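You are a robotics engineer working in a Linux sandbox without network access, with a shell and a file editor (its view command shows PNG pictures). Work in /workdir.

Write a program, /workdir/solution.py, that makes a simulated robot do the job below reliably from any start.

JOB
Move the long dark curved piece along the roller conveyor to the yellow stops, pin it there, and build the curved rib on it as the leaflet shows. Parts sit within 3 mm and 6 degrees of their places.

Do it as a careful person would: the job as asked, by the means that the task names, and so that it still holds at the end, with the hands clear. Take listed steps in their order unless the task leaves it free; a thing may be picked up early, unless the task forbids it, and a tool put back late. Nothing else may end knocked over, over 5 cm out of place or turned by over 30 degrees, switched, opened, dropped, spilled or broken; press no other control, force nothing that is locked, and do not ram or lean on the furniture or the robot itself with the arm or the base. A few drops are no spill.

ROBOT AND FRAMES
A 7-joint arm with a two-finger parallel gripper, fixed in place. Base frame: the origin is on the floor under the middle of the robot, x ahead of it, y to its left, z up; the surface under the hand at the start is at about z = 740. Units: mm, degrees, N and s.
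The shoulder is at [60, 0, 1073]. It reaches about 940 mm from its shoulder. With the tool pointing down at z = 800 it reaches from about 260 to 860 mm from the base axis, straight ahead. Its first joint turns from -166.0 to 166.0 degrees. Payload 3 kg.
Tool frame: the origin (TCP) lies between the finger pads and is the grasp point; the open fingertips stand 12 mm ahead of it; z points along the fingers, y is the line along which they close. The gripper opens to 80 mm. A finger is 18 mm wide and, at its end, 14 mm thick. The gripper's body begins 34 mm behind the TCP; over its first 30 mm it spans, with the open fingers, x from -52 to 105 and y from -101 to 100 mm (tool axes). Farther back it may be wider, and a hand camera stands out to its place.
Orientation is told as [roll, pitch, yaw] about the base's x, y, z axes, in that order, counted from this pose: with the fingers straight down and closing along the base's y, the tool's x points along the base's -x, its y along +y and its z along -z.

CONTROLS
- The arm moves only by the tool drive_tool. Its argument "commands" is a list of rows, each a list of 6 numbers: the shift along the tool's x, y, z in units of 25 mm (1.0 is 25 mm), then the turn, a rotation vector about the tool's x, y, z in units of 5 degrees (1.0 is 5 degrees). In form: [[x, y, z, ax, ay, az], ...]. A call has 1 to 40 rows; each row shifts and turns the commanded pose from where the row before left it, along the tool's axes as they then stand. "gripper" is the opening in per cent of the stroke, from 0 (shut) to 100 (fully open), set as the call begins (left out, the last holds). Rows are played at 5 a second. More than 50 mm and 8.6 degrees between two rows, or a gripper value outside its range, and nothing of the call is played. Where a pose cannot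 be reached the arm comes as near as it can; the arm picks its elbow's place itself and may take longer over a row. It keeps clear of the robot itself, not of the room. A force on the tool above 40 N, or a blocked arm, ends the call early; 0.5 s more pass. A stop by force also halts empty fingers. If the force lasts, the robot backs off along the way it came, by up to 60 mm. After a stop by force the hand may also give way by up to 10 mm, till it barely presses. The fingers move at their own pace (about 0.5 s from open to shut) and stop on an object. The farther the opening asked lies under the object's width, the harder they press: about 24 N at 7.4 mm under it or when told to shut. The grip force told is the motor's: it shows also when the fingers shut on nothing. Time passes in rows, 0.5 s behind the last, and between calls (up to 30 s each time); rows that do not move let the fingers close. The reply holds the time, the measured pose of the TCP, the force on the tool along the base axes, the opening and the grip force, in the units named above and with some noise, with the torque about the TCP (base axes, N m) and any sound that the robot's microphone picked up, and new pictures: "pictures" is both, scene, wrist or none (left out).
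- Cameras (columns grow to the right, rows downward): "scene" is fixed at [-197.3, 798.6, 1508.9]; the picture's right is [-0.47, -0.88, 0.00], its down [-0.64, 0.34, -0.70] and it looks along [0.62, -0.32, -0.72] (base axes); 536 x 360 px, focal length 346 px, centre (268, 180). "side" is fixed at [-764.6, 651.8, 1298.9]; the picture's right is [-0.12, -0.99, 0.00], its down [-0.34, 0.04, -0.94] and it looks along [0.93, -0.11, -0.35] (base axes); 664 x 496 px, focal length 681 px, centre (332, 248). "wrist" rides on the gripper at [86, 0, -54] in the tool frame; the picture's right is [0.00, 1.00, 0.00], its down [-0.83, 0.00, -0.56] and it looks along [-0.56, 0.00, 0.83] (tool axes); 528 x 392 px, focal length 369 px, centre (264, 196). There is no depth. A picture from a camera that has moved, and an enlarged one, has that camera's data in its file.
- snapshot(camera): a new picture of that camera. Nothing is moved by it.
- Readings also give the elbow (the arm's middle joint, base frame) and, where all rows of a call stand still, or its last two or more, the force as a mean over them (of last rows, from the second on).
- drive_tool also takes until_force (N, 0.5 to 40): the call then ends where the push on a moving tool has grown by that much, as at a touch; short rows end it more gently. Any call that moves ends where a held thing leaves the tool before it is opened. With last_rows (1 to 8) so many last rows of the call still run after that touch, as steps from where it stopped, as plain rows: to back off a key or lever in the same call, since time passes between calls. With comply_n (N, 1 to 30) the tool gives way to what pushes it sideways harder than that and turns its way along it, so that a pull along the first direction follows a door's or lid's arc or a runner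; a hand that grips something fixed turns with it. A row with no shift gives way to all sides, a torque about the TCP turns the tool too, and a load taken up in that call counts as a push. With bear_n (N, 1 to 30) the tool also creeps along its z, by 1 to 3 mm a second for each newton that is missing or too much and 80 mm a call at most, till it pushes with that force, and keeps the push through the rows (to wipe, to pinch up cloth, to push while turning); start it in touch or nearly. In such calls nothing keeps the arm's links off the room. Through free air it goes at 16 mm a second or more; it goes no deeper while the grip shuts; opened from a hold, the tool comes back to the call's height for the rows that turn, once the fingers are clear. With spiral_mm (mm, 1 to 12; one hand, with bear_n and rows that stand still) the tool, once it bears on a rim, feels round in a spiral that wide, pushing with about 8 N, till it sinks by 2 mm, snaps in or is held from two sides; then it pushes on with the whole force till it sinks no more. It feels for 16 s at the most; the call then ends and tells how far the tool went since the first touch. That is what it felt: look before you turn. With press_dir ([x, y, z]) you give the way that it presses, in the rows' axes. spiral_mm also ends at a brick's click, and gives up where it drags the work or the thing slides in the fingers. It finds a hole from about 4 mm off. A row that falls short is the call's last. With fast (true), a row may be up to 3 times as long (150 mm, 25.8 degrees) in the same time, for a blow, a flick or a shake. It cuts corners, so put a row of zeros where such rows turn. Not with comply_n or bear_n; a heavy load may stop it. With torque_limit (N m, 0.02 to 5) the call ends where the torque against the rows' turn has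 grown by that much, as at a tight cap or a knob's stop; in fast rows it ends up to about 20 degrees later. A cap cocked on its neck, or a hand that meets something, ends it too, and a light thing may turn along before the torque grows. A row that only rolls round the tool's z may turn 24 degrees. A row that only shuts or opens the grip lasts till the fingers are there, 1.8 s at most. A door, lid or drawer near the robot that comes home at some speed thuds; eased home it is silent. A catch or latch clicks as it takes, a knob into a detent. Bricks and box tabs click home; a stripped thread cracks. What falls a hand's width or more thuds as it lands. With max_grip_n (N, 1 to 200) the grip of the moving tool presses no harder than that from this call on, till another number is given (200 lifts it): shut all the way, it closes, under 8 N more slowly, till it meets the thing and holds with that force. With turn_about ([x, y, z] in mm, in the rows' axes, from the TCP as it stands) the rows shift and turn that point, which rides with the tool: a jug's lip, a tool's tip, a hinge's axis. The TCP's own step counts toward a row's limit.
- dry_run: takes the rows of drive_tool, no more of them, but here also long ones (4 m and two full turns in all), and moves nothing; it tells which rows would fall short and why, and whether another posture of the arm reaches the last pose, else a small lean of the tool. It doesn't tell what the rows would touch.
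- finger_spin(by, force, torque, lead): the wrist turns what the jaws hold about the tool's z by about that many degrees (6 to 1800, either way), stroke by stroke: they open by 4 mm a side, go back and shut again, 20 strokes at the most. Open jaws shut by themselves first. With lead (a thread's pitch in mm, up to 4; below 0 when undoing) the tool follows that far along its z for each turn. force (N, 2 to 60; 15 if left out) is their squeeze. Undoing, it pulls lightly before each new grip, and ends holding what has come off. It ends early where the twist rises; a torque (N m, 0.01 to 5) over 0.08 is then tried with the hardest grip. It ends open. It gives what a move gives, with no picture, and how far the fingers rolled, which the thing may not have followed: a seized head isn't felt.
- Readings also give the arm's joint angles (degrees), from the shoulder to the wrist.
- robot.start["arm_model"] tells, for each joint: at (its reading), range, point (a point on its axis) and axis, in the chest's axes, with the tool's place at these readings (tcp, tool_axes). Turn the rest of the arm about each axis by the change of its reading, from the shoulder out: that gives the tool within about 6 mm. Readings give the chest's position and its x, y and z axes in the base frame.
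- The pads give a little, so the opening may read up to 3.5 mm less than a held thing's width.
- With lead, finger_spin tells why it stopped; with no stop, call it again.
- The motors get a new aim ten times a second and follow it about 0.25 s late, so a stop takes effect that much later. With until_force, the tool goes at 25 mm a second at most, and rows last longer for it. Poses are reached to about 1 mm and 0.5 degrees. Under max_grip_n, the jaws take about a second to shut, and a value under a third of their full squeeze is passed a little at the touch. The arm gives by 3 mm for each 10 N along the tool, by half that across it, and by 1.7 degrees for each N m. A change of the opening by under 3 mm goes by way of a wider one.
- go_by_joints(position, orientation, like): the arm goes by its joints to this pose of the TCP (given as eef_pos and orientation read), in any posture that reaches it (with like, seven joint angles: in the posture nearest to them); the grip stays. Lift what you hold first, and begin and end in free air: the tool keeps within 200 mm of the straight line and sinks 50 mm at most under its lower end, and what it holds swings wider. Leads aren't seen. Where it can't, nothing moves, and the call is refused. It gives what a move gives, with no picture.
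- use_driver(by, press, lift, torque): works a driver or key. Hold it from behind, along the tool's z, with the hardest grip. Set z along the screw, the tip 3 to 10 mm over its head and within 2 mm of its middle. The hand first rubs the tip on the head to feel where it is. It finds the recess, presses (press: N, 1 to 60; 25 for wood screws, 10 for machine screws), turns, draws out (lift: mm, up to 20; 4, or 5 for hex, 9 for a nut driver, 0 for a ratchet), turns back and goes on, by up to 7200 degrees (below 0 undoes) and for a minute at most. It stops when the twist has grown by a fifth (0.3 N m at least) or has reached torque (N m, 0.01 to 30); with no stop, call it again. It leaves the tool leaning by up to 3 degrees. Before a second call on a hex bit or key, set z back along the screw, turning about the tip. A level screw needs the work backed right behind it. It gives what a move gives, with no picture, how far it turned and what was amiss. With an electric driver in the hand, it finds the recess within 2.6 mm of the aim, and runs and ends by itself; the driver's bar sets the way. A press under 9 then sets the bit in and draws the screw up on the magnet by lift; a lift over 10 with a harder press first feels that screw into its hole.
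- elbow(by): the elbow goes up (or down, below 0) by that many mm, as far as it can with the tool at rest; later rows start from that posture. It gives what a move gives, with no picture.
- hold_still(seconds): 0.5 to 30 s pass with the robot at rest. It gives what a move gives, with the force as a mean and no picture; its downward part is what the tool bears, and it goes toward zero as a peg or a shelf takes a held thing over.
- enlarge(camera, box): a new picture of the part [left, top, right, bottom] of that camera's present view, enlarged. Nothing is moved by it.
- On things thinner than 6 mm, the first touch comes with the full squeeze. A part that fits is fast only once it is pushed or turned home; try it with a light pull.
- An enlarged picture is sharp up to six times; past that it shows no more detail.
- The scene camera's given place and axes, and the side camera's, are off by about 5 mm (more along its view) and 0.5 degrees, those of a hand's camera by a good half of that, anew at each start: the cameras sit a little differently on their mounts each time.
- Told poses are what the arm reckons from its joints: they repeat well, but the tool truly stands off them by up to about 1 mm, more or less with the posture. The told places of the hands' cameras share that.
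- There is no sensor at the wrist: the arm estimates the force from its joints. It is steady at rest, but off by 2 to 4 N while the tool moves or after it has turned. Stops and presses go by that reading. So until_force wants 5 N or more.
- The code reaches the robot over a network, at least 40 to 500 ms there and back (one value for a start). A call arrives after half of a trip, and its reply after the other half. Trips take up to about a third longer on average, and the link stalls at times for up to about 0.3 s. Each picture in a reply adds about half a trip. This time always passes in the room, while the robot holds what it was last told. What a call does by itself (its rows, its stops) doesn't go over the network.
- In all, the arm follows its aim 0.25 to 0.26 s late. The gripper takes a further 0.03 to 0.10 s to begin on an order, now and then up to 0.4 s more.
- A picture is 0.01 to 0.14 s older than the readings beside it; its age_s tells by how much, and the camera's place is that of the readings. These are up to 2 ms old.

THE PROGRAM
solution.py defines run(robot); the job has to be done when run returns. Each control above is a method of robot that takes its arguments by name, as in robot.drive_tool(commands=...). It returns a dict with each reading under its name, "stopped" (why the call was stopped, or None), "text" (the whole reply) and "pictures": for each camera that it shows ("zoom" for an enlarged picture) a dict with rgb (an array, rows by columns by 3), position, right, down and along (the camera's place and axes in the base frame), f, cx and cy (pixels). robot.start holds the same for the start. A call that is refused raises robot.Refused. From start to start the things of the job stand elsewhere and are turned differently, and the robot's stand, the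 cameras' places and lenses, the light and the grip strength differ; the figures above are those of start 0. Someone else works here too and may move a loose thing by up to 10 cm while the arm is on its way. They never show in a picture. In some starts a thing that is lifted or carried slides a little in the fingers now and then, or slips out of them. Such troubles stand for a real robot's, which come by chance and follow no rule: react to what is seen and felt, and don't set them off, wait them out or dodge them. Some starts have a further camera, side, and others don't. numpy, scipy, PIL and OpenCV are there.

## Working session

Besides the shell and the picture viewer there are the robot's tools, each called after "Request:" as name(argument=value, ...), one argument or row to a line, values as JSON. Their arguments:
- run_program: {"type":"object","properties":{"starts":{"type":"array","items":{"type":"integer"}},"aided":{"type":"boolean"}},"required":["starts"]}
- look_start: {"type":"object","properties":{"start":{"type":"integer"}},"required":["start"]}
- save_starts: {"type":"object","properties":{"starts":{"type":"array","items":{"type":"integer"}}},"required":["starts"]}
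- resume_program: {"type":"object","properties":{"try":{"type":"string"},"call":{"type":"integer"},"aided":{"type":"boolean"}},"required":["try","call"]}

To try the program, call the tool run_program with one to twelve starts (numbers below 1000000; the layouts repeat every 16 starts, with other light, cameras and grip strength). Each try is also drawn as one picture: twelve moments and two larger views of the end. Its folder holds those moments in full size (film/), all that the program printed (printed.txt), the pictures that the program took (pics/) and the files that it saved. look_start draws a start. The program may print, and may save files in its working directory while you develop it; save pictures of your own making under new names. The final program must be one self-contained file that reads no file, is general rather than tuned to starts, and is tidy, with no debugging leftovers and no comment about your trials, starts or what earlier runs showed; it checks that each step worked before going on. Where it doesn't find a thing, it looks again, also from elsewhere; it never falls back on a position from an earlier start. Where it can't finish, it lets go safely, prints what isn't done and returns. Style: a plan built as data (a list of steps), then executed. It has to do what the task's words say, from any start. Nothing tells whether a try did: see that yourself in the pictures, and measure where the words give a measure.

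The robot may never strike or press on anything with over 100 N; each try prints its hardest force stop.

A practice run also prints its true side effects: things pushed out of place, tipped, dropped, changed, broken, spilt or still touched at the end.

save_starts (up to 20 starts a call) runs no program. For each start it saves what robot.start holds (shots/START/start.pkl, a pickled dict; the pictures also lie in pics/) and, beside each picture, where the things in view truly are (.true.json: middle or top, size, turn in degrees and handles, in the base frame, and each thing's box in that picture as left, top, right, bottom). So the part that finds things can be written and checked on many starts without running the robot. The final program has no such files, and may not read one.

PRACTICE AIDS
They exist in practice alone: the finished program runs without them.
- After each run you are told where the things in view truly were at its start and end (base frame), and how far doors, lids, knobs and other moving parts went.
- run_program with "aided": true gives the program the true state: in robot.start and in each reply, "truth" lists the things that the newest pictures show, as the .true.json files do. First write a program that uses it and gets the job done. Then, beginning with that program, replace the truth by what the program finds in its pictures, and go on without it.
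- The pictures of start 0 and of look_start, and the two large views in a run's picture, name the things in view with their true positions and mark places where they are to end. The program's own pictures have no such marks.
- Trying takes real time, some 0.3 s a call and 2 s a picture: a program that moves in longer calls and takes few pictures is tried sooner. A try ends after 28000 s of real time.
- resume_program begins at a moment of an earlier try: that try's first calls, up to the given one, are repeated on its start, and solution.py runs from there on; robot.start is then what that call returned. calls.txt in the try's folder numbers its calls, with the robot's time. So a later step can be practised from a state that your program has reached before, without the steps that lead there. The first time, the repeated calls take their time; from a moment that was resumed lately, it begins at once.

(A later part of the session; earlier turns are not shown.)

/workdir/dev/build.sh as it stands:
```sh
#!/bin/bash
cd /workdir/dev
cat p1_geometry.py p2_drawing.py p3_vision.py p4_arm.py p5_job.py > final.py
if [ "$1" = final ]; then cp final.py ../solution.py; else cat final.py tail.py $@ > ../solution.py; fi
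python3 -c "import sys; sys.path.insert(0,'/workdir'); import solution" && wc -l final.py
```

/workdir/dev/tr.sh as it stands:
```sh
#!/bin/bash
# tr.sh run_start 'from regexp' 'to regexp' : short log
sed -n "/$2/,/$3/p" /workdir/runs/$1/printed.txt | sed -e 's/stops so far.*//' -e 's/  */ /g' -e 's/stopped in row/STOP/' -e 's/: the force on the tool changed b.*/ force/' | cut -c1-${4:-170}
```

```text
truly, at the start (base frame, mm): long dark curved piece middle [292.0, 695.0, 792.0], turned -45.0 degrees; short curved strip middle [165.0, 616.0, 756.0], turned -53.0 degrees; web plate middle [298.0, 466.0, 771.0], turned 45.0 degrees; web plate middle [330.0, 433.0, 771.0], turned 45.0 degrees; web plate middle [363.0, 401.0, 771.0], turned 45.0 degrees; web plate middle [395.0, 368.0, 771.0], turned 45.0 degrees; fixing lug middle [455.0, 308.0, 764.0], turned 45.0 degrees; lifting eye middle [488.0, 276.0, 773.0], turned 45.0 degrees; fixing lug middle [520.0, 243.0, 764.0], turned 45.0 degrees; locating pin middle [510.0, 186.0, 764.0], turned 52.0 degrees; locating pin middle [537.0, 116.0, 764.0], turned 36.0 degrees
truly, at the end (base frame, mm): long dark curved piece middle [605.0, 399.0, 792.0], turned -45.0 degrees; short curved strip middle [165.0, 616.0, 756.0], turned -53.0 degrees; web plate middle [677.0, 337.0, 816.0], turned 33.0 degrees; web plate middle [261.0, 438.0, 743.0], turned -155.0 degrees; web plate middle [432.0, 397.0, 767.0], turned 44.0 degrees; web plate middle [395.0, 368.0, 771.0], turned 45.0 degrees; fixing lug middle [455.0, 308.0, 764.0], turned 45.0 degrees; lifting eye middle [488.0, 276.0, 773.0], turned 45.0 degrees; fixing lug middle [520.0, 243.0, 764.0], turned 45.0 degrees; locating pin middle [705.0, 284.0, 800.0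], turned 47.0 degrees; locating pin middle [489.0, 500.0, 800.0], turned 70.0 degrees
truly, parts that move: conveyor roller turns from 0 (shut) to 360 (open) degrees: 0 at the start, 0 to 1478 on the way, 1478 at the end; conveyor roller turns from 0 (shut) to 360 (open) degrees: 0 at the start, -1.6 to 723.3 on the way, 723.3 at the end; conveyor roller turns from 0 (shut) to 360 (open) degrees: 0 at the start, -1 to 677.7 on the way, 677.7 at the end; conveyor roller turns from 0 (shut) to 360 (open) degrees: 0 at the start, 0 to 1478 on the way, 1478 at the end; conveyor roller turns from 0 (shut) to 360 (open) degrees: -0 at the start, -1.5 to 735.6 on the way, 735.6 at the end; conveyor roller turns from 0 (shut) to 360 (open) degrees: -0 at the start, -0.9 to 751.7 on the way, 751.7 at the end; conveyor roller turns from 0 (shut) to 360 (open) degrees: -0 at the start, -0.9 to 770.3 on the way, 770.3 at the end; conveyor roller turns from 0 (shut) to 360 (open) degrees: -0.4 at the start, -0.4 to 607.8 on the way, 607.8 at the end
                                                                                                                                                                                                                                                                                                                                                                                                                                                                                                                                                                                                                                                                                                                                                                                                                                                                                                                                                                                                                                                                                                                                                                                                                                                                                                                                                                                                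                                                                                                                                                                                                                                                                                                                                                                                                                                                                                                                                                                                                                                                                                                                                                                                                                                                         .
SLIPS ['pin 1', 'web 2', 'web 2'] TROUBLES ['web 2: a web plate is nowhere to be seen', 'web 2: a web plate is nowhere to be seen', 'web 2: a web plate is nowhere to be seen'] LEFT ['web 2', 'web 3', 'web 4', 'check the pins and webs', 'short strip', 'lug 1', 'lug 2', 'lifting eye', 'check the rib'] cpu 253 calls 433 views 186

start 4: the program ran to its end; ended at 1316 s after 540 calls; force stops 0; side effects: none; picture: runs/022_start4/film.png
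truly, at the start (base frame, mm): long dark curved piece middle [292.0, 695.0, 792.0], turned -45.0 degrees; short curved strip middle [119.0, 632.0, 756.0], turned -34.0 degrees; web plate middle [298.0, 466.0, 771.0], turned 45.0 degrees; web plate middle [330.0, 433.0, 771.0], turned 45.0 degrees; web plate middle [363.0, 401.0, 771.0], turned 45.0 degrees; web plate middle [395.0, 368.0, 771.0], turned 45.0 degrees; fixing lug middle [455.0, 308.0, 764.0], turned 45.0 degrees; lifting eye middle [488.0, 276.0, 773.0], turned 45.0 degrees; fixing lug middle [520.0, 243.0, 764.0], turned 45.0 degrees; locating pin middle [629.0, 182.0, 764.0], turned 129.0 degrees; locating pin middle [711.0, 182.0, 764.0], turned -32.0 degrees; conveyor roller middle [364.0, 640.0, 776.0], turned to -0.0 degrees (shut 0.0, open 360.0); conveyor roller middle [336.0, 668.0, 776.0], turned to -0.0 degrees (shut 0.0, open 360.0); conveyor roller middle [392.0, 612.0, 776.0], turned to 0.0 degrees (shut 0.0, open 360.0); conveyor roller middle [308.0, 697.0, 776.0], turned to -0.0 degrees (shut 0.0, open 360.0); conveyor roller middle [421.0, 583.0, 776.0], turned to 0.0 degrees (shut 0.0, open 360.0)
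truly, at the end (base frame, mm): long dark curved piece middle [606.0, 399.0, 792.0], turned -45.0 degrees; short curved strip middle [119.0, 632.0, 756.0], turned -34.0 degrees; web plate middle [298.0, 466.0, 771.0], turned 45.0 degrees; web plate middle [330.0, 433.0, 771.0], turned 45.0 degrees; web plate middle [363.0, 401.0, 771.0], turned 45.0 degrees; web plate middle [395.0, 368.0, 771.0], turned 45.0 degrees; fixing lug middle [455.0, 308.0, 764.0], turned 45.0 degrees; lifting eye middle [488.0, 276.0, 773.0], turned 45.0 degrees; fixing lug middle [520.0, 243.0, 764.0], turned 45.0 degrees; locating pin middle [629.0, 182.0, 764.0], turned 129.0 degrees; locating pin middle [711.0, 182.0, 764.0], turned -32.0 degrees; conveyor roller middle [449.0, 555.0, 776.0], turned to 1466.2 degrees (shut 0.0, open 360.0); conveyor roller middle [421.0, 583.0, 776.0], turned to 719.6 degrees (shut 0.0, open 360.0); conveyor roller middle [392.0, 612.0, 776.0], turned to 727.4 degrees (shut 0.0, open 360.0); conveyor roller middle [364.0, 640.0, 776.0], turned to 769.8 degrees (shut 0.0, open 360.0); curved rib leaflet middle [631.0, 690.0, 873.0], turned -45.0 degrees
truly, parts that move: conveyor roller turns from 0 (shut) to 360 (open) degrees: -0 at the start, -0.1 to 769.8 on the way, 769.8 at the end; conveyor roller turns from 0 (shut) to 360 (open) degrees: -0 at the start, -0.6 to 772.9 on the way, 772.9 at the end; conveyor roller turns from 0 (shut) to 360 (open) degrees: 0 at the start, -0.1 to 727.4 on the way, 727.4 at the end; conveyor roller turns from 0 (shut) to 360 (open) degrees: -0 at the start, -0.7 to 759.4 on the way, 759.4 at the end; conveyor roller turns from 0 (shut) to 360 (open) degrees: 0 at the start, -0.1 to 719.6 on the way, 719.6 at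 the end; conveyor roller turns from 0 (shut) to 360 (open) degrees: 0 at the start, 0 to 1466.2 on the way, 1466.2 at the end; conveyor roller turns from 0 (shut) to 360 (open) degrees: 0 at the start, 0 to 1466.2 on the way, 1466.2 at the end; conveyor roller turns from 0 (shut) to 360 (open) degrees: -0.4 at the start, -0.4 to 606.4 on the way, 606.4 at the end
                                                                                                                                                                                                                                                                                                                                                                                                                                                                                                                                                                                                                                                                                                                                                                                                                                                                                                                                                                                                                                                                                                                                                                                                                                                                                                                                                                                                                                                                                                                                                                                                                                                                                                                                                                                                                                                                                                                                                                                                                                                                                                                 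       .
SLIPS [] TROUBLES ['pin 1: a locating pin is nowhere to be seen', 'pin 1: a locating pin is nowhere to be seen', 'pin 1: a locating pin is nowhere to be seen', 'pin 1: the arm did not arrive (blocked or out of reach)', 'pin 1: the arm did not arrive (blocked or out of reach)'] LEFT ['pin 1', 'pin 2', 'web 1', 'web 2', 'web 3', 'web 4', 'check the pins and webs', 'short strip', 'lug 1', 'lug 2', 'lifting eye', 'check the rib'] cpu 326 calls 539 views 263

start 7: the program ran to its end; ended at 2104 s after 843 calls; force stops 0; side effects: none; picture: runs/022_start7/film.png
truly, at the start (base frame, mm): long dark curved piece middle [257.0, 730.0, 792.0], turned -45.0 degrees; short curved strip middle [94.0, 604.0, 753.0], turned -37.0 degrees; web plate middle [262.0, 501.0, 771.0], turned 45.0 degrees; web plate middle [295.0, 469.0, 771.0], turned 45.0 degrees; web plate middle [327.0, 436.0, 771.0], turned 45.0 degrees; web plate middle [360.0, 404.0, 771.0], turned 45.0 degrees; fixing lug middle [420.0, 344.0, 764.0], turned 45.0 degrees; lifting eye middle [453.0, 311.0, 773.0], turned 45.0 degrees; fixing lug middle [485.0, 279.0, 764.0], turned 45.0 degrees; locating pin middle [668.0, 164.0, 764.0], turned 81.0 degrees; locating pin middle [409.0, 275.0, 764.0], turned 149.0 degrees; conveyor roller middle [414.0, 590.0, 776.0], turned to 0.0 degrees (shut 0.0, open 360.0); conveyor roller middle [385.0, 619.0, 776.0], turned to 0.0 degrees (shut 0.0, open 360.0); conveyor roller middle [357.0, 647.0, 776.0], turned to 0.0 degrees (shut 0.0, open 360.0); conveyor roller middle [329.0, 675.0, 776.0], turned to -0.0 degrees (shut 0.0, open 360.0); conveyor roller middle [301.0, 704.0, 776.0], turned to -0.0 degrees (shut 0.0, open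 360.0)
truly, at the end (base frame, mm): long dark curved piece middle [570.0, 435.0, 792.0], turned -45.0 degrees; short curved strip middle [94.0, 604.0, 753.0], turned -37.0 degrees; web plate middle [222.0, 539.0, 745.0], turned 92.0 degrees; web plate middle [642.0, 371.0, 816.0], turned 33.0 degrees; web plate middle [603.0, 422.0, 816.0], turned 41.0 degrees; web plate middle [360.0, 404.0, 771.0], turned 45.0 degrees; fixing lug middle [420.0, 344.0, 764.0], turned 45.0 degrees; lifting eye middle [453.0, 311.0, 773.0], turned 45.0 degrees; fixing lug middle [485.0, 279.0, 764.0], turned 45.0 degrees; locating pin middle [454.0, 535.0, 800.0], turned 131.0 degrees; locating pin middle [670.0, 319.0, 800.0], turned 128.0 degrees; conveyor roller middle [159.0, 845.0, 776.0], turned to 125.4 degrees (shut 0.0, open 360.0); conveyor roller middle [131.0, 873.0, 776.0], turned to 0.0 degrees (shut 0.0, open 360.0); conveyor roller middle [187.0, 817.0, 776.0], turned to 287.6 degrees (shut 0.0, open 360.0); conveyor roller middle [216.0, 788.0, 776.0], turned to 441.8 degrees (shut 0.0, open 360.0); conveyor roller middle [244.0, 760.0, 776.0], turned to 594.9 degrees (shut 0.0, open 360.0)
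truly, parts that move: conveyor roller turns from 0 (shut) to 360 (open) degrees: 0 at the start, 0 to 1571.8 on the way, 1571.8 at the end; conveyor roller turns from 0 (shut) to 360 (open) degrees: 0 at the start, 0 to 712.4 on the way, 712.4 at the end; conveyor roller turns from 0 (shut) to 360 (open) degrees: 0 at the start, 0 to 661.1 on the way, 661.1 at the end; conveyor roller turns from 0 (shut) to 360 (open) degrees: -0 at the start, -0.9 to 656.8 on the way, 656.8 at the end; conveyor roller turns from 0 (shut) to 360 (open) degrees: -0 at the start, -1.2 to 682.8 on the way, 682.8 at the end; conveyor roller turns from 0 (shut) to 360 (open) degrees: 0 at the start, 0 to 1571.8 on the way, 1571.8 at the end; conveyor roller turns from 0 (shut) to 360 (open) degrees: -0 at the start, -1.3 to 687.8 on the way, 687.8 at the end; conveyor roller turns from 0 (shut) to 360 (open) degrees: -0.4 at the start, -0.4 to 594.9 on the way, 594.9 at the end
                                                                                                                                                                                                                                                                                                                                                                                                                                                                                                                                                                                                                                                                                                                                                                                                                                                                                                                                                                                                                                                                                                                                                                                                                                                                                                                                                                                                                                                                                   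                                                                                                                                                                                                                                                                                                                                                                                                                                                                                                                                                                                                                                                                     .
SLIPS ['pin 1', 'web 1', 'web 1', 'web 2', 'web 3'] TROUBLES ['web 2: a web plate is nowhere to be seen', 'web 3: a web plate is nowhere to be seen', 'web 3: a web plate is nowhere to be seen', 'web 3: a web plate is nowhere to be seen', 'web 3: a web plate is nowhere to be seen'] LEFT ['web 3', 'web 4', 'check the pins and webs', 'short strip', 'lug 1', 'lug 2', 'lifting eye', 'check the rib'] cpu 534 calls 818 views 367

start 8: the program ran to its end; ended at 952 s after 390 calls; force stops 0; side effects: none; picture: runs/022_start8/film.png
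truly, at the start (base frame, mm): long dark curved piece middle [327.0, 801.0, 792.0], turned -45.0 degrees; short curved strip middle [179.0, 664.0, 753.0], turned -55.0 degrees; web plate middle [333.0, 572.0, 771.0], turned 45.0 degrees; web plate middle [366.0, 539.0, 771.0], turned 45.0 degrees; web plate middle [398.0, 507.0, 771.0], turned 45.0 degrees; web plate middle [431.0, 474.0, 771.0], turned 45.0 degrees; fixing lug middle [491.0, 414.0, 764.0], turned 45.0 degrees; lifting eye middle [523.0, 382.0, 773.0], turned 45.0 degrees; fixing lug middle [556.0, 349.0, 764.0], turned 45.0 degrees; locating pin middle [498.0, 294.0, 764.0], turned 90.0 degrees; locating pin middle [617.0, 186.0, 764.0], turned 93.0 degrees
truly, at the end (base frame, mm): long dark curved piece middle [641.0, 506.0, 792.0], turned -45.0 degrees; short curved strip middle [179.0, 664.0, 753.0], turned -55.0 degrees; web plate middle [713.0, 442.0, 816.0], turned 33.0 degrees; web plate middle [674.0, 494.0, 816.0], turned 41.0 degrees; web plate middle [465.0, 499.0, 762.0], turned 46.0 degrees; web plate middle [431.0, 474.0, 771.0], turned 45.0 degrees; fixing lug middle [491.0, 414.0, 764.0], turned 45.0 degrees; lifting eye middle [523.0, 382.0, 773.0], turned 45.0 degrees; fixing lug middle [556.0, 349.0, 764.0], turned 45.0 degrees; locating pin middle [525.0, 606.0, 800.0], turned 108.0 degrees; locating pin middle [741.0, 390.0, 800.0], turned 106.0 degrees; conveyor roller middle [485.0, 661.0, 776.0], turned to 1515.2 degrees (shut 0.0, open 360.0); conveyor roller middle [456.0, 689.0, 776.0], turned to 738.2 degrees (shut 0.0, open 360.0); conveyor roller middle [428.0, 718.0, 776.0], turned to 707.0 degrees (shut 0.0, open 360.0); conveyor roller middle [400.0, 746.0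, 776.0], turned to 712.0 degrees (shut 0.0, open 360.0); conveyor roller middle [371.0, 774.0, 776.0], turned to 721.3 degrees (shut 0.0, open 360.0)
truly, parts that move: conveyor roller turns from 0 (shut) to 360 (open) degrees: 0 at the start, 0 to 1515.2 on the way, 1515.2 at the end; conveyor roller turns from 0 (shut) to 360 (open) degrees: 0 at the start, -1.9 to 738.2 on the way, 738.2 at the end; conveyor roller turns from 0 (shut) to 360 (open) degrees: 0 at the start, -1.4 to 707 on the way, 707 at the end; conveyor roller turns from 0 (shut) to 360 (open) degrees: 0 at the start, 0 to 1515.2 on the way, 1515.2 at the end; conveyor roller turns from 0 (shut) to 360 (open) degrees: -0 at the start, -0.1 to 712 on the way, 712 at the end; conveyor roller turns from 0 (shut) to 360 (open) degrees: -0 at the start, -0 to 721.3 on the way, 721.3 at the end; conveyor roller turns from 0 (shut) to 360 (open) degrees: -0 at the start, -0 to 735 on the way, 735 at the end; conveyor roller turns from 0 (shut) to 360 (open) degrees: -0.4 at the start, -0.4 to 607.5 on the way, 607.5 at the end
                                                                                                                                                                                                                                                                                                                                                                                                                                                                                                                                                                                                                                                                                                                                                                                                                                                                                                                                                                                                                                                                                                                                                                                                                                                                                                                                      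                                                                                                                                                                                                                                                                                                                                                                                                                                                                                                                                                                                                                                                                                                                                                                                                                                                  .
SLIPS ['pin 1', 'pin 2', 'web 3'] TROUBLES ['web 3: a web plate is nowhere to be seen', 'web 3: a web plate is nowhere to be seen', 'web 3: the arm did not arrive (blocked or out of reach)', 'web 3: the arm did not arrive (blocked or out of reach)'] LEFT ['web 3', 'web 4', 'check the pins and webs', 'short strip', 'lug 1', 'lug 2', 'lifting eye', 'check the rib'] cpu 203 calls 374 views 152

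start 9: the program ran to its end; ended at 1190 s after 494 calls; force stops 0; side effects: none; picture: runs/022_start9/film.png
truly, at the start (base frame, mm): long dark curved piece middle [433.0, 695.0, 792.0], turned -45.0 degrees; short curved strip middle [311.0, 634.0, 756.0], turned -39.0 degrees; web plate middle [439.0, 466.0, 771.0], turned 45.0 degrees; web plate middle [472.0, 433.0, 771.0], turned 45.0 degrees; web plate middle [504.0, 401.0, 771.0], turned 45.0 degrees; web plate middle [537.0, 368.0, 771.0], turned 45.0 degrees; fixing lug middle [597.0, 308.0, 764.0], turned 45.0 degrees; lifting eye middle [629.0, 276.0, 773.0], turned 45.0 degrees; fixing lug middle [662.0, 243.0, 764.0], turned 45.0 degrees; locating pin middle [586.0, 447.0, 768.0], turned -127.0 degrees; locating pin middle [701.0, 92.0, 764.0], turned -97.0 degrees
truly, at the end (base frame, mm): long dark curved piece middle [746.0, 399.0, 792.0], turned -45.0 degrees; short curved strip middle [311.0, 634.0, 756.0], turned -39.0 degrees; web plate middle [439.0, 466.0, 771.0], turned 45.0 degrees; web plate middle [472.0, 433.0, 771.0], turned 45.0 degrees; web plate middle [577.0, 427.0, 759.0], turned 45.0 degrees; web plate middle [747.0, 323.0, 791.0], turned 37.0 degrees; fixing lug middle [597.0, 308.0, 764.0], turned 45.0 degrees; lifting eye middle [629.0, 276.0, 773.0], turned 45.0 degrees; fixing lug middle [662.0, 243.0, 764.0], turned 45.0 degrees; locating pin middle [630.0, 500.0, 800.0], turned -107.0 degrees; locating pin middle [846.0, 284.0, 800.0], turned -101.0 degrees
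truly, parts that move: conveyor roller turns from 0 (shut) to 360 (open) degrees: 0 at the start, 0 to 1489.1 on the way, 1489.1 at the end; conveyor roller turns from 0 (shut) to 360 (open) degrees: 0 at the start, -0.2 to 718.4 on the way, 718.4 at the end; conveyor roller turns from 0 (shut) to 360 (open) degrees: 0 at the start, -0.1 to 692.6 on the way, 692.6 at the end; conveyor roller turns from 0 (shut) to 360 (open) degrees: 0 at the start, 0 to 1489.1 on the way, 1489.1 at the end; conveyor roller turns from 0 (shut) to 360 (open) degrees: -0 at the start, -0.4 to 729.7 on the way, 729.7 at the end; conveyor roller turns from 0 (shut) to 360 (open) degrees: -0 at the start, -0.9 to 745.6 on the way, 745.6 at the end; conveyor roller turns from 0 (shut) to 360 (open) degrees: -0 at the start, -1.6 to 727.4 on the way, 727.4 at the end; conveyor roller turns from 0 (shut) to 360 (open) degrees: -0.4 at the start, -0.4 to 585.8 on the way, 585.8 at the end
                                                                                                                                                                                                                                                                                                                                                                                                                                                                                                                                                                                                                                                                                                                                                                                                                                                                                                                                                                                                                                                                                                                                                                                                                                                                                                                                                                                                                                                                             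                                                                                                                                                                                                                                                                                                                                                                                                                                                                                                                                                                                                                                                                                                       .
SLIPS ['web 1', 'web 1'] TROUBLES ['long piece to the stops: the long piece has not come to its place', 'web 1: a web plate is nowhere to be seen', 'web 1: a web plate is nowhere to be seen', 'web 1: a web plate is nowhere to be seen'] LEFT ['web 1', 'web 2', 'web 3', 'web 4', 'check the pins and webs', 'short strip', 'lug 1', 'lug 2', 'lifting eye', 'check the rib'] cpu 295 calls 465 views 207

start 11: the program ran to its end; ended at 1080 s after 454 calls; force stops 0; side effects: none; picture: runs/022_start11/film.png
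truly, at the start (base frame, mm): long dark curved piece middle [292.0, 695.0, 792.0], turned -45.0 degrees; short curved strip middle [139.0, 552.0, 751.0], turned -57.0 degrees; web plate middle [298.0, 466.0, 771.0], turned 45.0 degrees; web plate middle [330.0, 433.0, 771.0], turned 45.0 degrees; web plate middle [363.0, 401.0, 771.0], turned 45.0 degrees; web plate middle [395.0, 368.0, 771.0], turned 45.0 degrees; fixing lug middle [455.0, 308.0, 764.0], turned 45.0 degrees; lifting eye middle [488.0, 276.0, 773.0], turned 45.0 degrees; fixing lug middle [520.0, 243.0, 764.0], turned 45.0 degrees; locating pin middle [400.0, 297.0, 764.0], turned -136.0 degrees; locating pin middle [589.0, 241.0, 764.0], turned 177.0 degrees; conveyor roller middle [449.0, 555.0, 776.0], turned to 0.0 degrees (shut 0.0, open 360.0); conveyor roller middle [421.0, 583.0, 776.0], turned to 0.0 degrees (shut 0.0, open 360.0); conveyor roller middle [392.0, 612.0, 776.0], turned to 0.0 degrees (shut 0.0, open 360.0); conveyor roller middle [364.0, 640.0, 776.0], turned to -0.0 degrees (shut 0.0, open 360.0); conveyor roller middle [336.0, 668.0, 776.0], turned to -0.0 degrees (shut 0.0, open 360.0)
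truly, at the end (base frame, mm): long dark curved piece middle [605.0, 399.0, 792.0], turned -45.0 degrees; short curved strip middle [139.0, 552.0, 751.0], turned -57.0 degrees; web plate middle [677.0, 336.0, 816.0], turned 33.0 degrees; web plate middle [639.0, 387.0, 816.0], turned 41.0 degrees; web plate middle [593.0, 433.0, 816.0], turned 49.0 degrees; web plate middle [395.0, 368.0, 771.0], turned 45.0 degrees; fixing lug middle [455.0, 308.0, 764.0], turned 45.0 degrees; lifting eye middle [488.0, 276.0, 773.0], turned 45.0 degrees; fixing lug middle [520.0, 243.0, 764.0], turned 45.0 degrees; locating pin middle [489.0, 500.0, 800.0], turned -132.0 degrees; locating pin middle [705.0, 284.0, 800.0], turned 172.0 degrees; conveyor roller middle [166.0, 838.0, 776.0], turned to 0.0 degrees (shut 0.0, open 360.0); conveyor roller middle [194.0, 810.0, 776.0], turned to 124.7 degrees (shut 0.0, open 360.0); conveyor roller middle [223.0, 781.0, 776.0], turned to 277.4 degrees (shut 0.0, open 360.0); conveyor roller middle [251.0, 753.0, 776.0], turned to 436.5 degrees (shut 0.0, open 360.0); conveyor roller middle [279.0, 725.0, 776.0], turned to 595.9 degrees (shut 0.0, open 360.0)
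truly, parts that move: conveyor roller turns from 0 (shut) to 360 (open) degrees: 0 at the start, 0 to 1490.3 on the way, 1490.3 at the end; conveyor roller turns from 0 (shut) to 360 (open) degrees: 0 at the start, 0 to 698.1 on the way, 698.1 at the end; conveyor roller turns from 0 (shut) to 360 (open) degrees: 0 at the start, 0 to 704.6 on the way, 704.6 at the end; conveyor roller turns from 0 (shut) to 360 (open) degrees: -0 at the start, -0 to 742.5 on the way, 742.5 at the end; conveyor roller turns from 0 (shut) to 360 (open) degrees: -0 at the start, -0 to 753.3 on the way, 753.3 at the end; conveyor roller turns from 0 (shut) to 360 (open) degrees: 0 at the start, 0 to 1490.3 on the way, 1490.3 at the end; conveyor roller turns from 0 (shut) to 360 (open) degrees: -0 at the start, -0 to 726 on the way, 726 at the end; conveyor roller turns from 0 (shut) to 360 (open) degrees: -0.4 at the start, -0.4 to 595.9 on the way, 595.9 at the end
                                                                                                                                                                                                                                                                                                                                                                                                                                                                                                                                                                                                                                                                                                                                                                                                                                                                                                                                                                                                                                                                                                                                                                                                                                                                                                                                                                                                                                                                                             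                                                                                                                                                                                                                                                                                                                                                                                                                                                                                                                                                                                                                                                                                                                                  .
SLIPS ['pin 2', 'web 3'] TROUBLES ['web 3: a web plate is nowhere to be seen', 'web 3: a web plate is nowhere to be seen', 'web 3: a web plate is nowhere to be seen', 'web 3: a web plate is nowhere to be seen'] LEFT ['web 3', 'web 4', 'check the pins and webs', 'short strip', 'lug 1', 'lug 2', 'lifting eye', 'check the rib'] cpu 276 calls 440 views 191
```

```bash
cd /workdir/dev; ./build.sh; ./tr.sh 022_start4 '== pin 1' '!! trouble' 170 | grep -v "^ c[0-9]" | head -40; grep -B3 -A1 "^!! trouble: the arm did not arrive" ../runs/022_start4/printed.txt ../runs/022_start8/printed.txt -h | sed 's/  */ /g' | cut -c1-220 | head -24; ./tr.sh 022_start9 '== long piece to the' '== pin 1' | grep -v "^ c[0-9]"
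```

```text
1366 final.py
== pin 1 (call 44, cpu 6)
 SIGHT#1 locating pin v18: [[170.0, -127.0, -26.0], [184.0, -120.0, -19.0]] cpu 10
 fit#22 PIN_SHAPE v[18, 19] sup 0.89 at [ 171.26 -126.59 -28.08 -1.11 0.17 44.73] moved [ 1.01 -0.49 -1.66 -0.74 -0.01 -0.04]
 EXAM#1 locating pin guess [ 170.18 -126.94 -26.41 -0.42 0.47 44.77] -> [ 171.35 -126.96 -28. -0. -0. 44.72]
 SIGHT#2 locating pin v20: [[229.0, -68.0, -27.0]] cpu 13
 fit#31 PIN_SHAPE v[20, 21] sup 0.91 at [229.04 -66.99 -29.52 -1.34 1.57 45.52] moved [ 1.19 0.43 -2.74 0.26 0.75 0.3 ]
 EXAM#2 locating pin guess [228.53 -68.13 -26.78 -1.28 0.76 45.22] -> None
 SIGHT#3 locating pin v22: [[228.0, -68.0, -26.0], [182.0, -72.0, -37.0]] cpu 16
 fit#41 PIN_SHAPE v[22, 23] sup 0.89 at [228.78 -66.99 -29.46 -1.5 1.21 44.93] moved [ 1.27 0.76 -3.4 -0.53 0.72 -0.04]
 EXAM#3 locating pin guess [228.43 -68.39 -26.06 -0.71 0.74 44.97] -> None
 fit#42 PIN_SHAPE v[22, 24] sup 0.58 at [182.53 -71.62 -36. 66.53 74.58 72.91] moved [ 0.53 -0.46 0.69 -0.05 0.6 -0.24]
 fit#43 PIN_SHAPE v[22, 24, 25] sup 0.47 at [182.1 -71.28 -36.03 66.8 73.91 71.88] moved [-0.09 0.53 -0.02 -0.29 0.19 -1.09]
 fit#44 PIN_SHAPE v[22, 24, 25] sup 0.53 at [182.22 -65.83 -42.13 85.69 58.46 85.56] moved [ 1.58 0.65 -3.38 -0.17 -0.72 -1.22]
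 EXAM#4 locating pin guess [181.84 -71.68 -36.71 66.42 74.24 73.61] -> None
 SIGHT#4 locating pin v26: [[227.0, -68.0, -27.0], [155.0, -135.0, 28.0]] cpu 23
 fit#52 PIN_SHAPE v[26, 27] sup 0.93 at [228.53 -67.63 -28.57 -1.37 1.38 44.66] moved [ 1.35 -0.28 -1.91 -0.35 0.45 -0.24]
 EXAM#5 locating pin guess [227.38 -68.38 -26.67 -0.86 1.09 44.91] -> None
 fit#53 PIN_SHAPE v[26, 28] sup 0.33 at [ 154.99 -134.54 27.24 166.32 68.57 2.64] moved [ 0.46 -0.23 -0.76 0.1 -0.11 -0.07]
 fit#54 PIN_SHAPE v[26, 28, 29] sup 0.29 at [ 154.81 -134.62 27.4 -166.34 -68.38 -2.53] moved [-0.18 0.08 0.16 0.23 -0.01 -0.12]
 fit#55 PIN_SHAPE v[26, 28, 29] sup 0.45 at [ 157.42 -132.47 16.01 97.48 123.53 46.37] moved [ 1.73 -1.15 -1.72 2.48 1.57 0.78]
 EXAM#6 locating pin guess [ 154.51 -134.7 28. 166.15 68.63 2.55] -> None
 SIGHT#5 locating pin v30: [[227.0, -70.0, -27.0], [79.0, -81.0, -36.0], [150.0, -83.0, -38.0]] cpu 29
 fit#65 PIN_SHAPE v[30, 31] sup 0.94 at [228.74 -67.13 -29.23 -1.17 1.41 45.54] moved [ 2.95 1.12 -2.43 -0.36 1.22 0.46]
 EXAM#7 locating pin guess [227.47 -69.97 -26.8 -0.35 0.39 45.08] -> None
 fit#66 PIN_SHAPE v[30, 32] sup 0.41 at [ 78.71 -80.87 -34.03 69.79 71.17 69.24] moved [-0.06 0.61 1.99 1.41 1.63 -0.33]
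 fit#67 PIN_SHAPE v[30, 32, 33] sup 0.32 at [ 78.45 -81.44 -33.47 69.55 71.19 69.34] moved [-0.59 -0.22 0.56 -0.17 -0.05 0.12]
 fit#68 PIN_SHAPE v[30, 32, 33] sup 0.39 at [ 74.61 -71.33 -36.26 72.5 68.38 72.11] moved [-0.54 -1.16 0.87 -2.05 -2.5 -1.9 ]
 EXAM#8 locating pin guess [ 79.19 -81.27 -36.09 68.14 69.76 70.6 ] -> None
 fit#69 PIN_SHAPE v[30, 34] sup 0.31 at [150.39 -81.54 -38.58 70.98 71.27 67.92] moved [ 1. 0.58 -0.87 0.54 0.72 0.38]
 fit#70 PIN_SHAPE v[30, 34, 35] sup 0.29 at [150.74 -80.79 -39.26 70.89 71.33 67.87] moved [ 0.78 0.28 -0.68 -0.07 0.06 0.03]
 fit#71 PIN_SHAPE v[30, 34, 35] sup 0.38 at [141.51 -70.54 -41.54 13.78 77.88 4.66] moved [-0.14 0.69 -0.41 0.84 0.86 0.63]
 EXAM#9 locating pin guess [150.09 -82.65 -37.74 70.6 70.26 68.17] -> None
 SIGHT#6 locating pin v36: [[229.0, -69.0, -27.0], [212.0, -41.0, 10.0], [157.0, -77.0, -38.0], [185.0, -77.0, -37.0]] cpu 36
 fit#85 PIN_SHAPE v[36, 37] sup 0.94 at [228.53 -67.44 -28.37 -0.58 0.93 44.91] moved [ 0.76 1.34 -1.6 -0.55 -0.09 -0.21]
 EXAM#10 locating pin guess [228.93 -68.92 -26.78 -0.09 1.23 45.12] -> None
 fit#86 PIN_SHAPE v[36, 38] sup 0.30 at [211.27 -38.34 9.44 91.48 -2.49 -2.4 ] moved [ 1.67 2.12 -0.83 0.91 -1.35 -0.07]
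 fit#87 PIN_SHAPE v[36, 38, 39] sup 0.28 at [210.83 -37.65 9.21 91.56 -0.82 -0.41] moved [ 0.23 0.74 -0.23 -0.13 -0.2 2.32]
 fit#88 PIN_SHAPE v[36, 38, 39] sup 0.30 at [204.98 -32.95 4.19 113.02 46.29 -32.18] moved [-0.5 0.58 -0.35 1.14 1.33 -1.15]
 EXAM#11 locating pin guess [211.59 -41.02 10.21 89.88 -2.23 -2.55] -> None
 fit#89 PIN_SHAPE v[36, 40] sup 0.53 at [159.2 -75.32 -39.68 69.98 69.29 68.71] moved [ 2.4 -0.58 -2.16 0.26 0.32 0.09]
 fit#762 PIN_SHAPE v[241, 243] sup 0.46 at [-30.4 -75.63 -39.42 71.45 -73.03 -68.26] moved [ 0.67 1.39 -2.63 -1.6 -1.43 -0.12]
 c495 t1219 [-44.69 -69.76 74.07] lean 20.0 yaw 40.6 st 552 w 46.1 f [-1.6 0.8 -1.5] out of reach, approached as far as the arm can: row 9 (row 9: joint 1 at its end (1 is at the shoulder); short by 5.0 mm and 4.0 degree
 c496 t1220 [-43.35 -69.54 74.47] lean 20.1 yaw 40.7 st 553 w 46.1 f [-2.1 -0.5 -1.9] out of reach, approached as far as the arm can: row 1 (row 1: joint 1 at its end (1 is at the shoulder); short by 5.0 mm and 5.0 degre
!! trouble: the arm did not arrive (blocked or out of reach)
pin 1: the arm did not arrive (blocked or out of reach)
--
 fit#826 PIN_SHAPE v[260, 262] sup 0.51 at [-42.09 -75.6 -39.54 71.67 -73.71 -68.06] moved [ 0.14 1.08 -2.32 -2.15 -1.78 -0.5 ]
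 c536 t1313 [-54.94 -70.68 73.97] lean 19.1 yaw 38.6 st 548 w 46.1 f [-2.3 1.2 -3.7] out of reach, approached as far as the arm can: row 9 (row 9: joint 1 at its end (1 is at the shoulder); short by 6.0 mm and 6.0 degree
 c537 t1314 [-54.87 -70.75 73.87] lean 19.2 yaw 38.5 st 547 w 46.1 f [-2.2 1. -3.7] out of reach, approached as far as the arm can: row 1 (row 1: joint 1 at its end (1 is at the shoulder); short by 4.0 mm and 4.0 degrees
!! trouble: the arm did not arrive (blocked or out of reach)
pin 1: the arm did not arrive (blocked or out of reach)
--
 SIGHT#40 web plate v151: [[-286.0, -48.0, 6.0], [-284.0, 22.0, 7.0], [-248.0, -56.0, 7.0]] cpu 202
 c370 t949 [ -63.77 -120.52 190.94] lean 0.7 yaw 79.9 st 557 w 0.0 f [-1.1 0.9 0.9] out of reach, approached as far as the arm can: row 2 (row 2: joint 1 at its end (1 is at the shoulder); short by 26.0 mm and 7.0 degree
 c371 t950 [ -64.97 -120.44 189.84] lean 0.6 yaw 79.3 st 558 w 0.0 f [-0.2 0.7 1.5] out of reach, approached as far as the arm can: row 1 (row 1: joint 1 at its end (1 is at the shoulder); short by 25.0 mm and 7.0 degree
!! trouble: the arm did not arrive (blocked or out of reach)
web 3: the arm did not arrive (blocked or out of reach)
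== web 3 (call 388, cpu 203)
 c372 t951 [ -64.9 -120.52 190.04] lean 0.6 yaw 79.4 st 558 w 0.0 f [-0.4 1.1 1.2] out of reach, approached as far as the arm can: row 1 (row 1: joint 1 at its end (1 is at the shoulder); short by 7.0 mm and 5.0 degrees)
 c373 t952 [ -64.97 -120.44 190.04] lean 0.6 yaw 78.9 st 558 w 0.0 f [-0.7 1.1 1. ] out of reach, approached as far as the arm can: row 1 (row 1: joint 1 at its end (1 is at the shoulder); short by 7.0 mm and 5.0 degrees
!! trouble: the arm did not arrive (blocked or out of reach)
web 3: the arm did not arrive (blocked or out of reach)
== long piece to the stops (call 31, cpu 7)
 GRASP long curved piece at [-44.05 -0.29 0.46 -0. -0. -0.06] grip [ -59.82 -3.99 14. -0. -0. -172.36] w 34.0 cost 1.5 play 14.0 feel False
 fit#9 LONG_SHAPE v[15] sup 0.93 at [-43.52 -0.58 0.42 -0. -0. -0.08] moved [ 0.17 -0.58 -0.04 0. 0. -0.01]
 fit#10 LONG_SHAPE v[16, 17] sup 0.93 at [ 0.3 25.46 0.59 -0. -0. -0.49] moved [-0.2 -0.56 0.59 0. 0. -0.17]
!! trouble: the long piece has not come to its place
long piece to the stops: the long piece has not come to its place
== long piece to the stops (call 45, cpu 7)
 GRASP long curved piece at [ 0.3 25.46 0.59 -0. -0. -0.49] grip [-99.18 -11.07 14. 0. -0. 12.73] w 34.0 cost 2.5 play 14.0 feel False
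 fit#11 LONG_SHAPE v[18] sup 0.96 at [ 0.33 25.99 -0.42 -0. -0. -0.61] moved [ 0.38 0.37 -1.01 0. 0. -0.12]
 fit#12 LONG_SHAPE v[19, 20] sup 0.95 at [ 0.95 26.75 -0.14 -0. -0. 0.02] moved [ 0.66 0.64 -0.14 0. 0. 0.13]
== pin 1 (call 59, cpu 7)
```

```bash
cd /workdir/dev; ls; cat build.sh; wc -l p*.py; cat p1_geometry.py
```

```text
a1.py
a2.py
a3.py
a4.py
a5.py
a6.py
build.sh
cal0.npy
devlib.py
e1.py
e2.py
e3.py
edit.py
final.py
lib0.py
m1.py
m2.py
m3.py
m4.py
m5.py
m6.py
m7.py
m8.py
m9.py
mont.py
old
ortho.py
p1_geometry.py
p2_drawing.py
p3_vision.py
p4_arm.py
p5_job.py
res.py
show.py
tail.py
tr.sh
x1.py
x_drop.py
x_dry.py
x_res.py
x_stop.py
#!/bin/bash
cd /workdir/dev
cat p1_geometry.py p2_drawing.py p3_vision.py p4_arm.py p5_job.py > final.py
if [ "$1" = final ]; then cp final.py ../solution.py; else cat final.py tail.py $@ > ../solution.py; fi
python3 -c "import sys; sys.path.insert(0,'/workdir'); import solution" && wc -l final.py
  189 p1_geometry.py
  249 p2_drawing.py
  307 p3_vision.py
  120 p4_arm.py
  501 p5_job.py
 1366 total
"""Builds the curved rib: slides the long piece to the stops, pins it, then fits webs, strip, lugs and eye.

Units are mm, degrees and N. A pose is a 4 x 4 matrix in the base frame unless its name says otherwise.
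"""
import collections
import functools
import itertools
from dataclasses import dataclass, replace

import cv2
import numpy as np
from scipy import ndimage
from scipy.optimize import least_squares
from scipy.spatial.transform import Rotation


# ---------------------------------------------------------------- poses

UP = np.array([0.0, 0.0, 1.0])


def turn(x=0.0, y=0.0, z=0.0):
    """The pose that turns by a rotation vector."""
    pose = np.eye(4)
    pose[:3, :3] = cv2.Rodrigues(np.radians(np.array([x, y, z], float)))[0]
    return pose


def shift(x=0.0, y=0.0, z=0.0):
    pose = np.eye(4)
    pose[:3, 3] = x, y, z
    return pose


def twist(six):
    return shift(*six[:3]) @ turn(*six[3:])


def untwist(pose):
    return np.r_[pose[:3, 3], Rotation.from_matrix(pose[:3, :3]).as_rotvec(degrees=True)]


def inverse(pose):
    result = np.eye(4)
    result[:3, :3] = pose[:3, :3].T
    result[:3, 3] = -pose[:3, :3].T @ pose[:3, 3]
    return result


def apply(pose, points):
    return np.asarray(points, float) @ pose[:3, :3].T + pose[:3, 3]


def apply_each(poses, points):
    """The points as each of many poses places them."""
    return points @ poses[..., :3, :3].swapaxes(-1, -2) + poses[..., None, :3, 3]


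def unit(vectors):
    return vectors / np.maximum(np.linalg.norm(vectors, axis=-1, keepdims=True), 1e-9)


def heading(vector):
    return np.degrees(np.arctan2(vector[1], vector[0]))


def angle_between(a, b):
    return np.degrees(np.arccos(np.clip(unit(a) @ unit(b), -1, 1)))


def levelled(pose):
    return shift(*pose[:3, 3]) @ turn(z=heading(pose[:3, 0]))


def raised(pose, height):
    return shift(z=height) @ pose


def apart(a, b):
    """Distance and angle between two poses."""
    six = untwist(inverse(a) @ b)
    return np.linalg.norm(six[:3]), np.linalg.norm(six[3:])


# ---------------------------------------------------------------- shapes

def rectangle(width, height, at=np.eye(4)):
    corners = np.array([[-1, -1, 0], [1, -1, 0], [1, 1, 0], [-1, 1, 0]]) * [width / 2, height / 2, 0]
    return apply(at, corners)[:, :2]


def arc(radius, start, end, x=0.0, y=0.0, count=25):
    angles = np.radians(np.linspace(start, end, count))
    return np.c_[x + radius * np.cos(angles), y + radius * np.sin(angles)]


def circle(radius, x=0.0, y=0.0):
    return arc(radius, 0, 360, x, y, 37)[:-1]


class Box:
    """A block that is only in the way; a shape is a list of boxes and prisms."""
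    edges = np.zeros((0, 13))
    frame = np.eye(4)

    def __init__(self, x0, x1, y0, y1, z0, z1):
        self.low, self.high = np.array([x0, y0, z0], float), np.array([x1, y1, z1], float)

    def crossing(self, eye, points):
        """The rays from the points to the eye, and the shares of them at which they enter and leave the block."""
        rays = eye - points
        rays[np.abs(rays) < 1e-6] = 1e-6
        first, second = (self.low + 0.1 - points) / rays, (self.high - 0.1 - points) / rays
        enter = np.maximum(np.minimum(first, second).max(1), 0.7 / np.linalg.norm(rays, axis=1))
        return rays, enter, np.minimum(np.maximum(first, second).min(1), 1)

    def hides(self, eye, points):
        _, enter, leave = self.crossing(eye, points)
        return leave > enter

    def skin(self, spacing):
        axes = [np.linspace(a, b, int((b - a) / spacing) + 2) for a, b in zip(self.low, self.high)]
        points = np.array(list(itertools.product(*axes)))
        return points[((points == self.low) | (points == self.high)).any(1)]


class Prism(Box):
    """An outline with holes, drawn out along the z of `frame`.

    `edges` names the edges that are sharp enough to be looked for: top rim, bottom rim, sides.
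    """
    CELL = 0.25

    def __init__(self, outline, z0, z1, holes=(), edges="tbs", spacing=1.5, frame=np.eye(4)):
        self.loops = [np.asarray(outline, float)] + [hole[::-1] for hole in holes]
        self.frame = frame
        self.low, self.high = np.r_[self.loops[0].min(0) - 1, z0], np.r_[self.loops[0].max(0) + 1, z1]
        self.mask = np.zeros(np.ceil((self.high - self.low) / self.CELL).astype(int)[1::-1], np.uint8)
        for index, loop in enumerate(self.loops):
            cells = np.round(((loop - self.low[:2]) / self.CELL - 0.5) * 16).astype(np.int32)
            cv2.fillPoly(self.mask, [cells], int(index == 0), shift=4)
        self.mask = cv2.erode(self.mask, np.ones((3, 3), np.uint8))
        self.edges = self.edge_rows(edges, spacing)

    def edge_rows(self, edges, spacing):
        """Rows of point, tangent, the normals of both faces, and 1 where the faces meet smoothly."""
        rows = [np.zeros((0, 13))]
        heights = np.arange(self.low[2] + 1.2, self.high[2] - 1.1, spacing)
        for loop in self.loops:
            steps = np.roll(loop, -1, 0) - loop
            normals = unit(np.c_[steps[:, 1], -steps[:, 0], np.zeros(len(loop))])
            for start, step, normal, before in zip(loop, steps, normals, np.roll(normals, 1, 0)):
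                count = max(1, int(np.linalg.norm(step) / spacing))
                along = start + np.outer((np.arange(count) + 0.5) / count, step)
                for letter, z, face in (("t", self.high[2], 1), ("b", self.low[2], -1)):
                    if letter in edges:
                        rest = np.r_[z, unit(step), 0, normal, 0, 0, face, 0]
                        rows.append(np.c_[along, np.tile(rest, (count, 1))])
                if "s" in edges:
                    rest = np.r_[0, 0, 1, normal, before, normal @ before > 0.8]
                    rows.append(np.c_[np.tile(start, (len(heights), 1)), heights, np.tile(rest, (len(heights), 1))])
        rows = np.vstack(rows)
        directions = rows[:, 3:12].reshape(-1, 3) @ self.frame[:3, :3].T
        return np.c_[apply(self.frame, rows[:, :3]), directions.reshape(-1, 9), rows[:, 12]]

    def hides(self, eye, points):
        rays, enter, leave = self.crossing(eye, points)
        through = np.flatnonzero(leave > enter)
        shares = enter[through, None] + (leave - enter)[through, None] * np.linspace(0, 1, 16)
        spots = points[through, None, :2] + shares[..., None] * rays[through, None, :2]
        cells = np.clip(((spots - self.low[:2]) / self.CELL).astype(int), 0, np.array(self.mask.shape[::-1]) - 1)
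        hidden = np.zeros(len(points), bool)
        hidden[through] = self.mask[cells[..., 1], cells[..., 0]].any(1)
        return hidden

    def skin(self, spacing):
        ring = self.loops[0]
        ring = np.vstack([np.linspace(a, b, int(np.linalg.norm(b - a) / spacing) + 1, endpoint=False)
                          for a, b in zip(ring, np.roll(ring, -1, 0))])
        levels = np.linspace(self.low[2], self.high[2], int((self.high[2] - self.low[2]) / spacing) + 2)
        stride = round(spacing / self.CELL)
        face = np.argwhere(self.mask[::stride, ::stride])[:, ::-1] * stride * self.CELL + self.low[:2]
        return apply(self.frame, [[x, y, z] for x, y in ring for z in levels]
                     + [[x, y, z] for x, y in face for z in levels[[0, -1]]])


def skin(shape, spacing):
    """Points all over a shape."""
    return np.vstack([solid.skin(spacing) for solid in shape])
```

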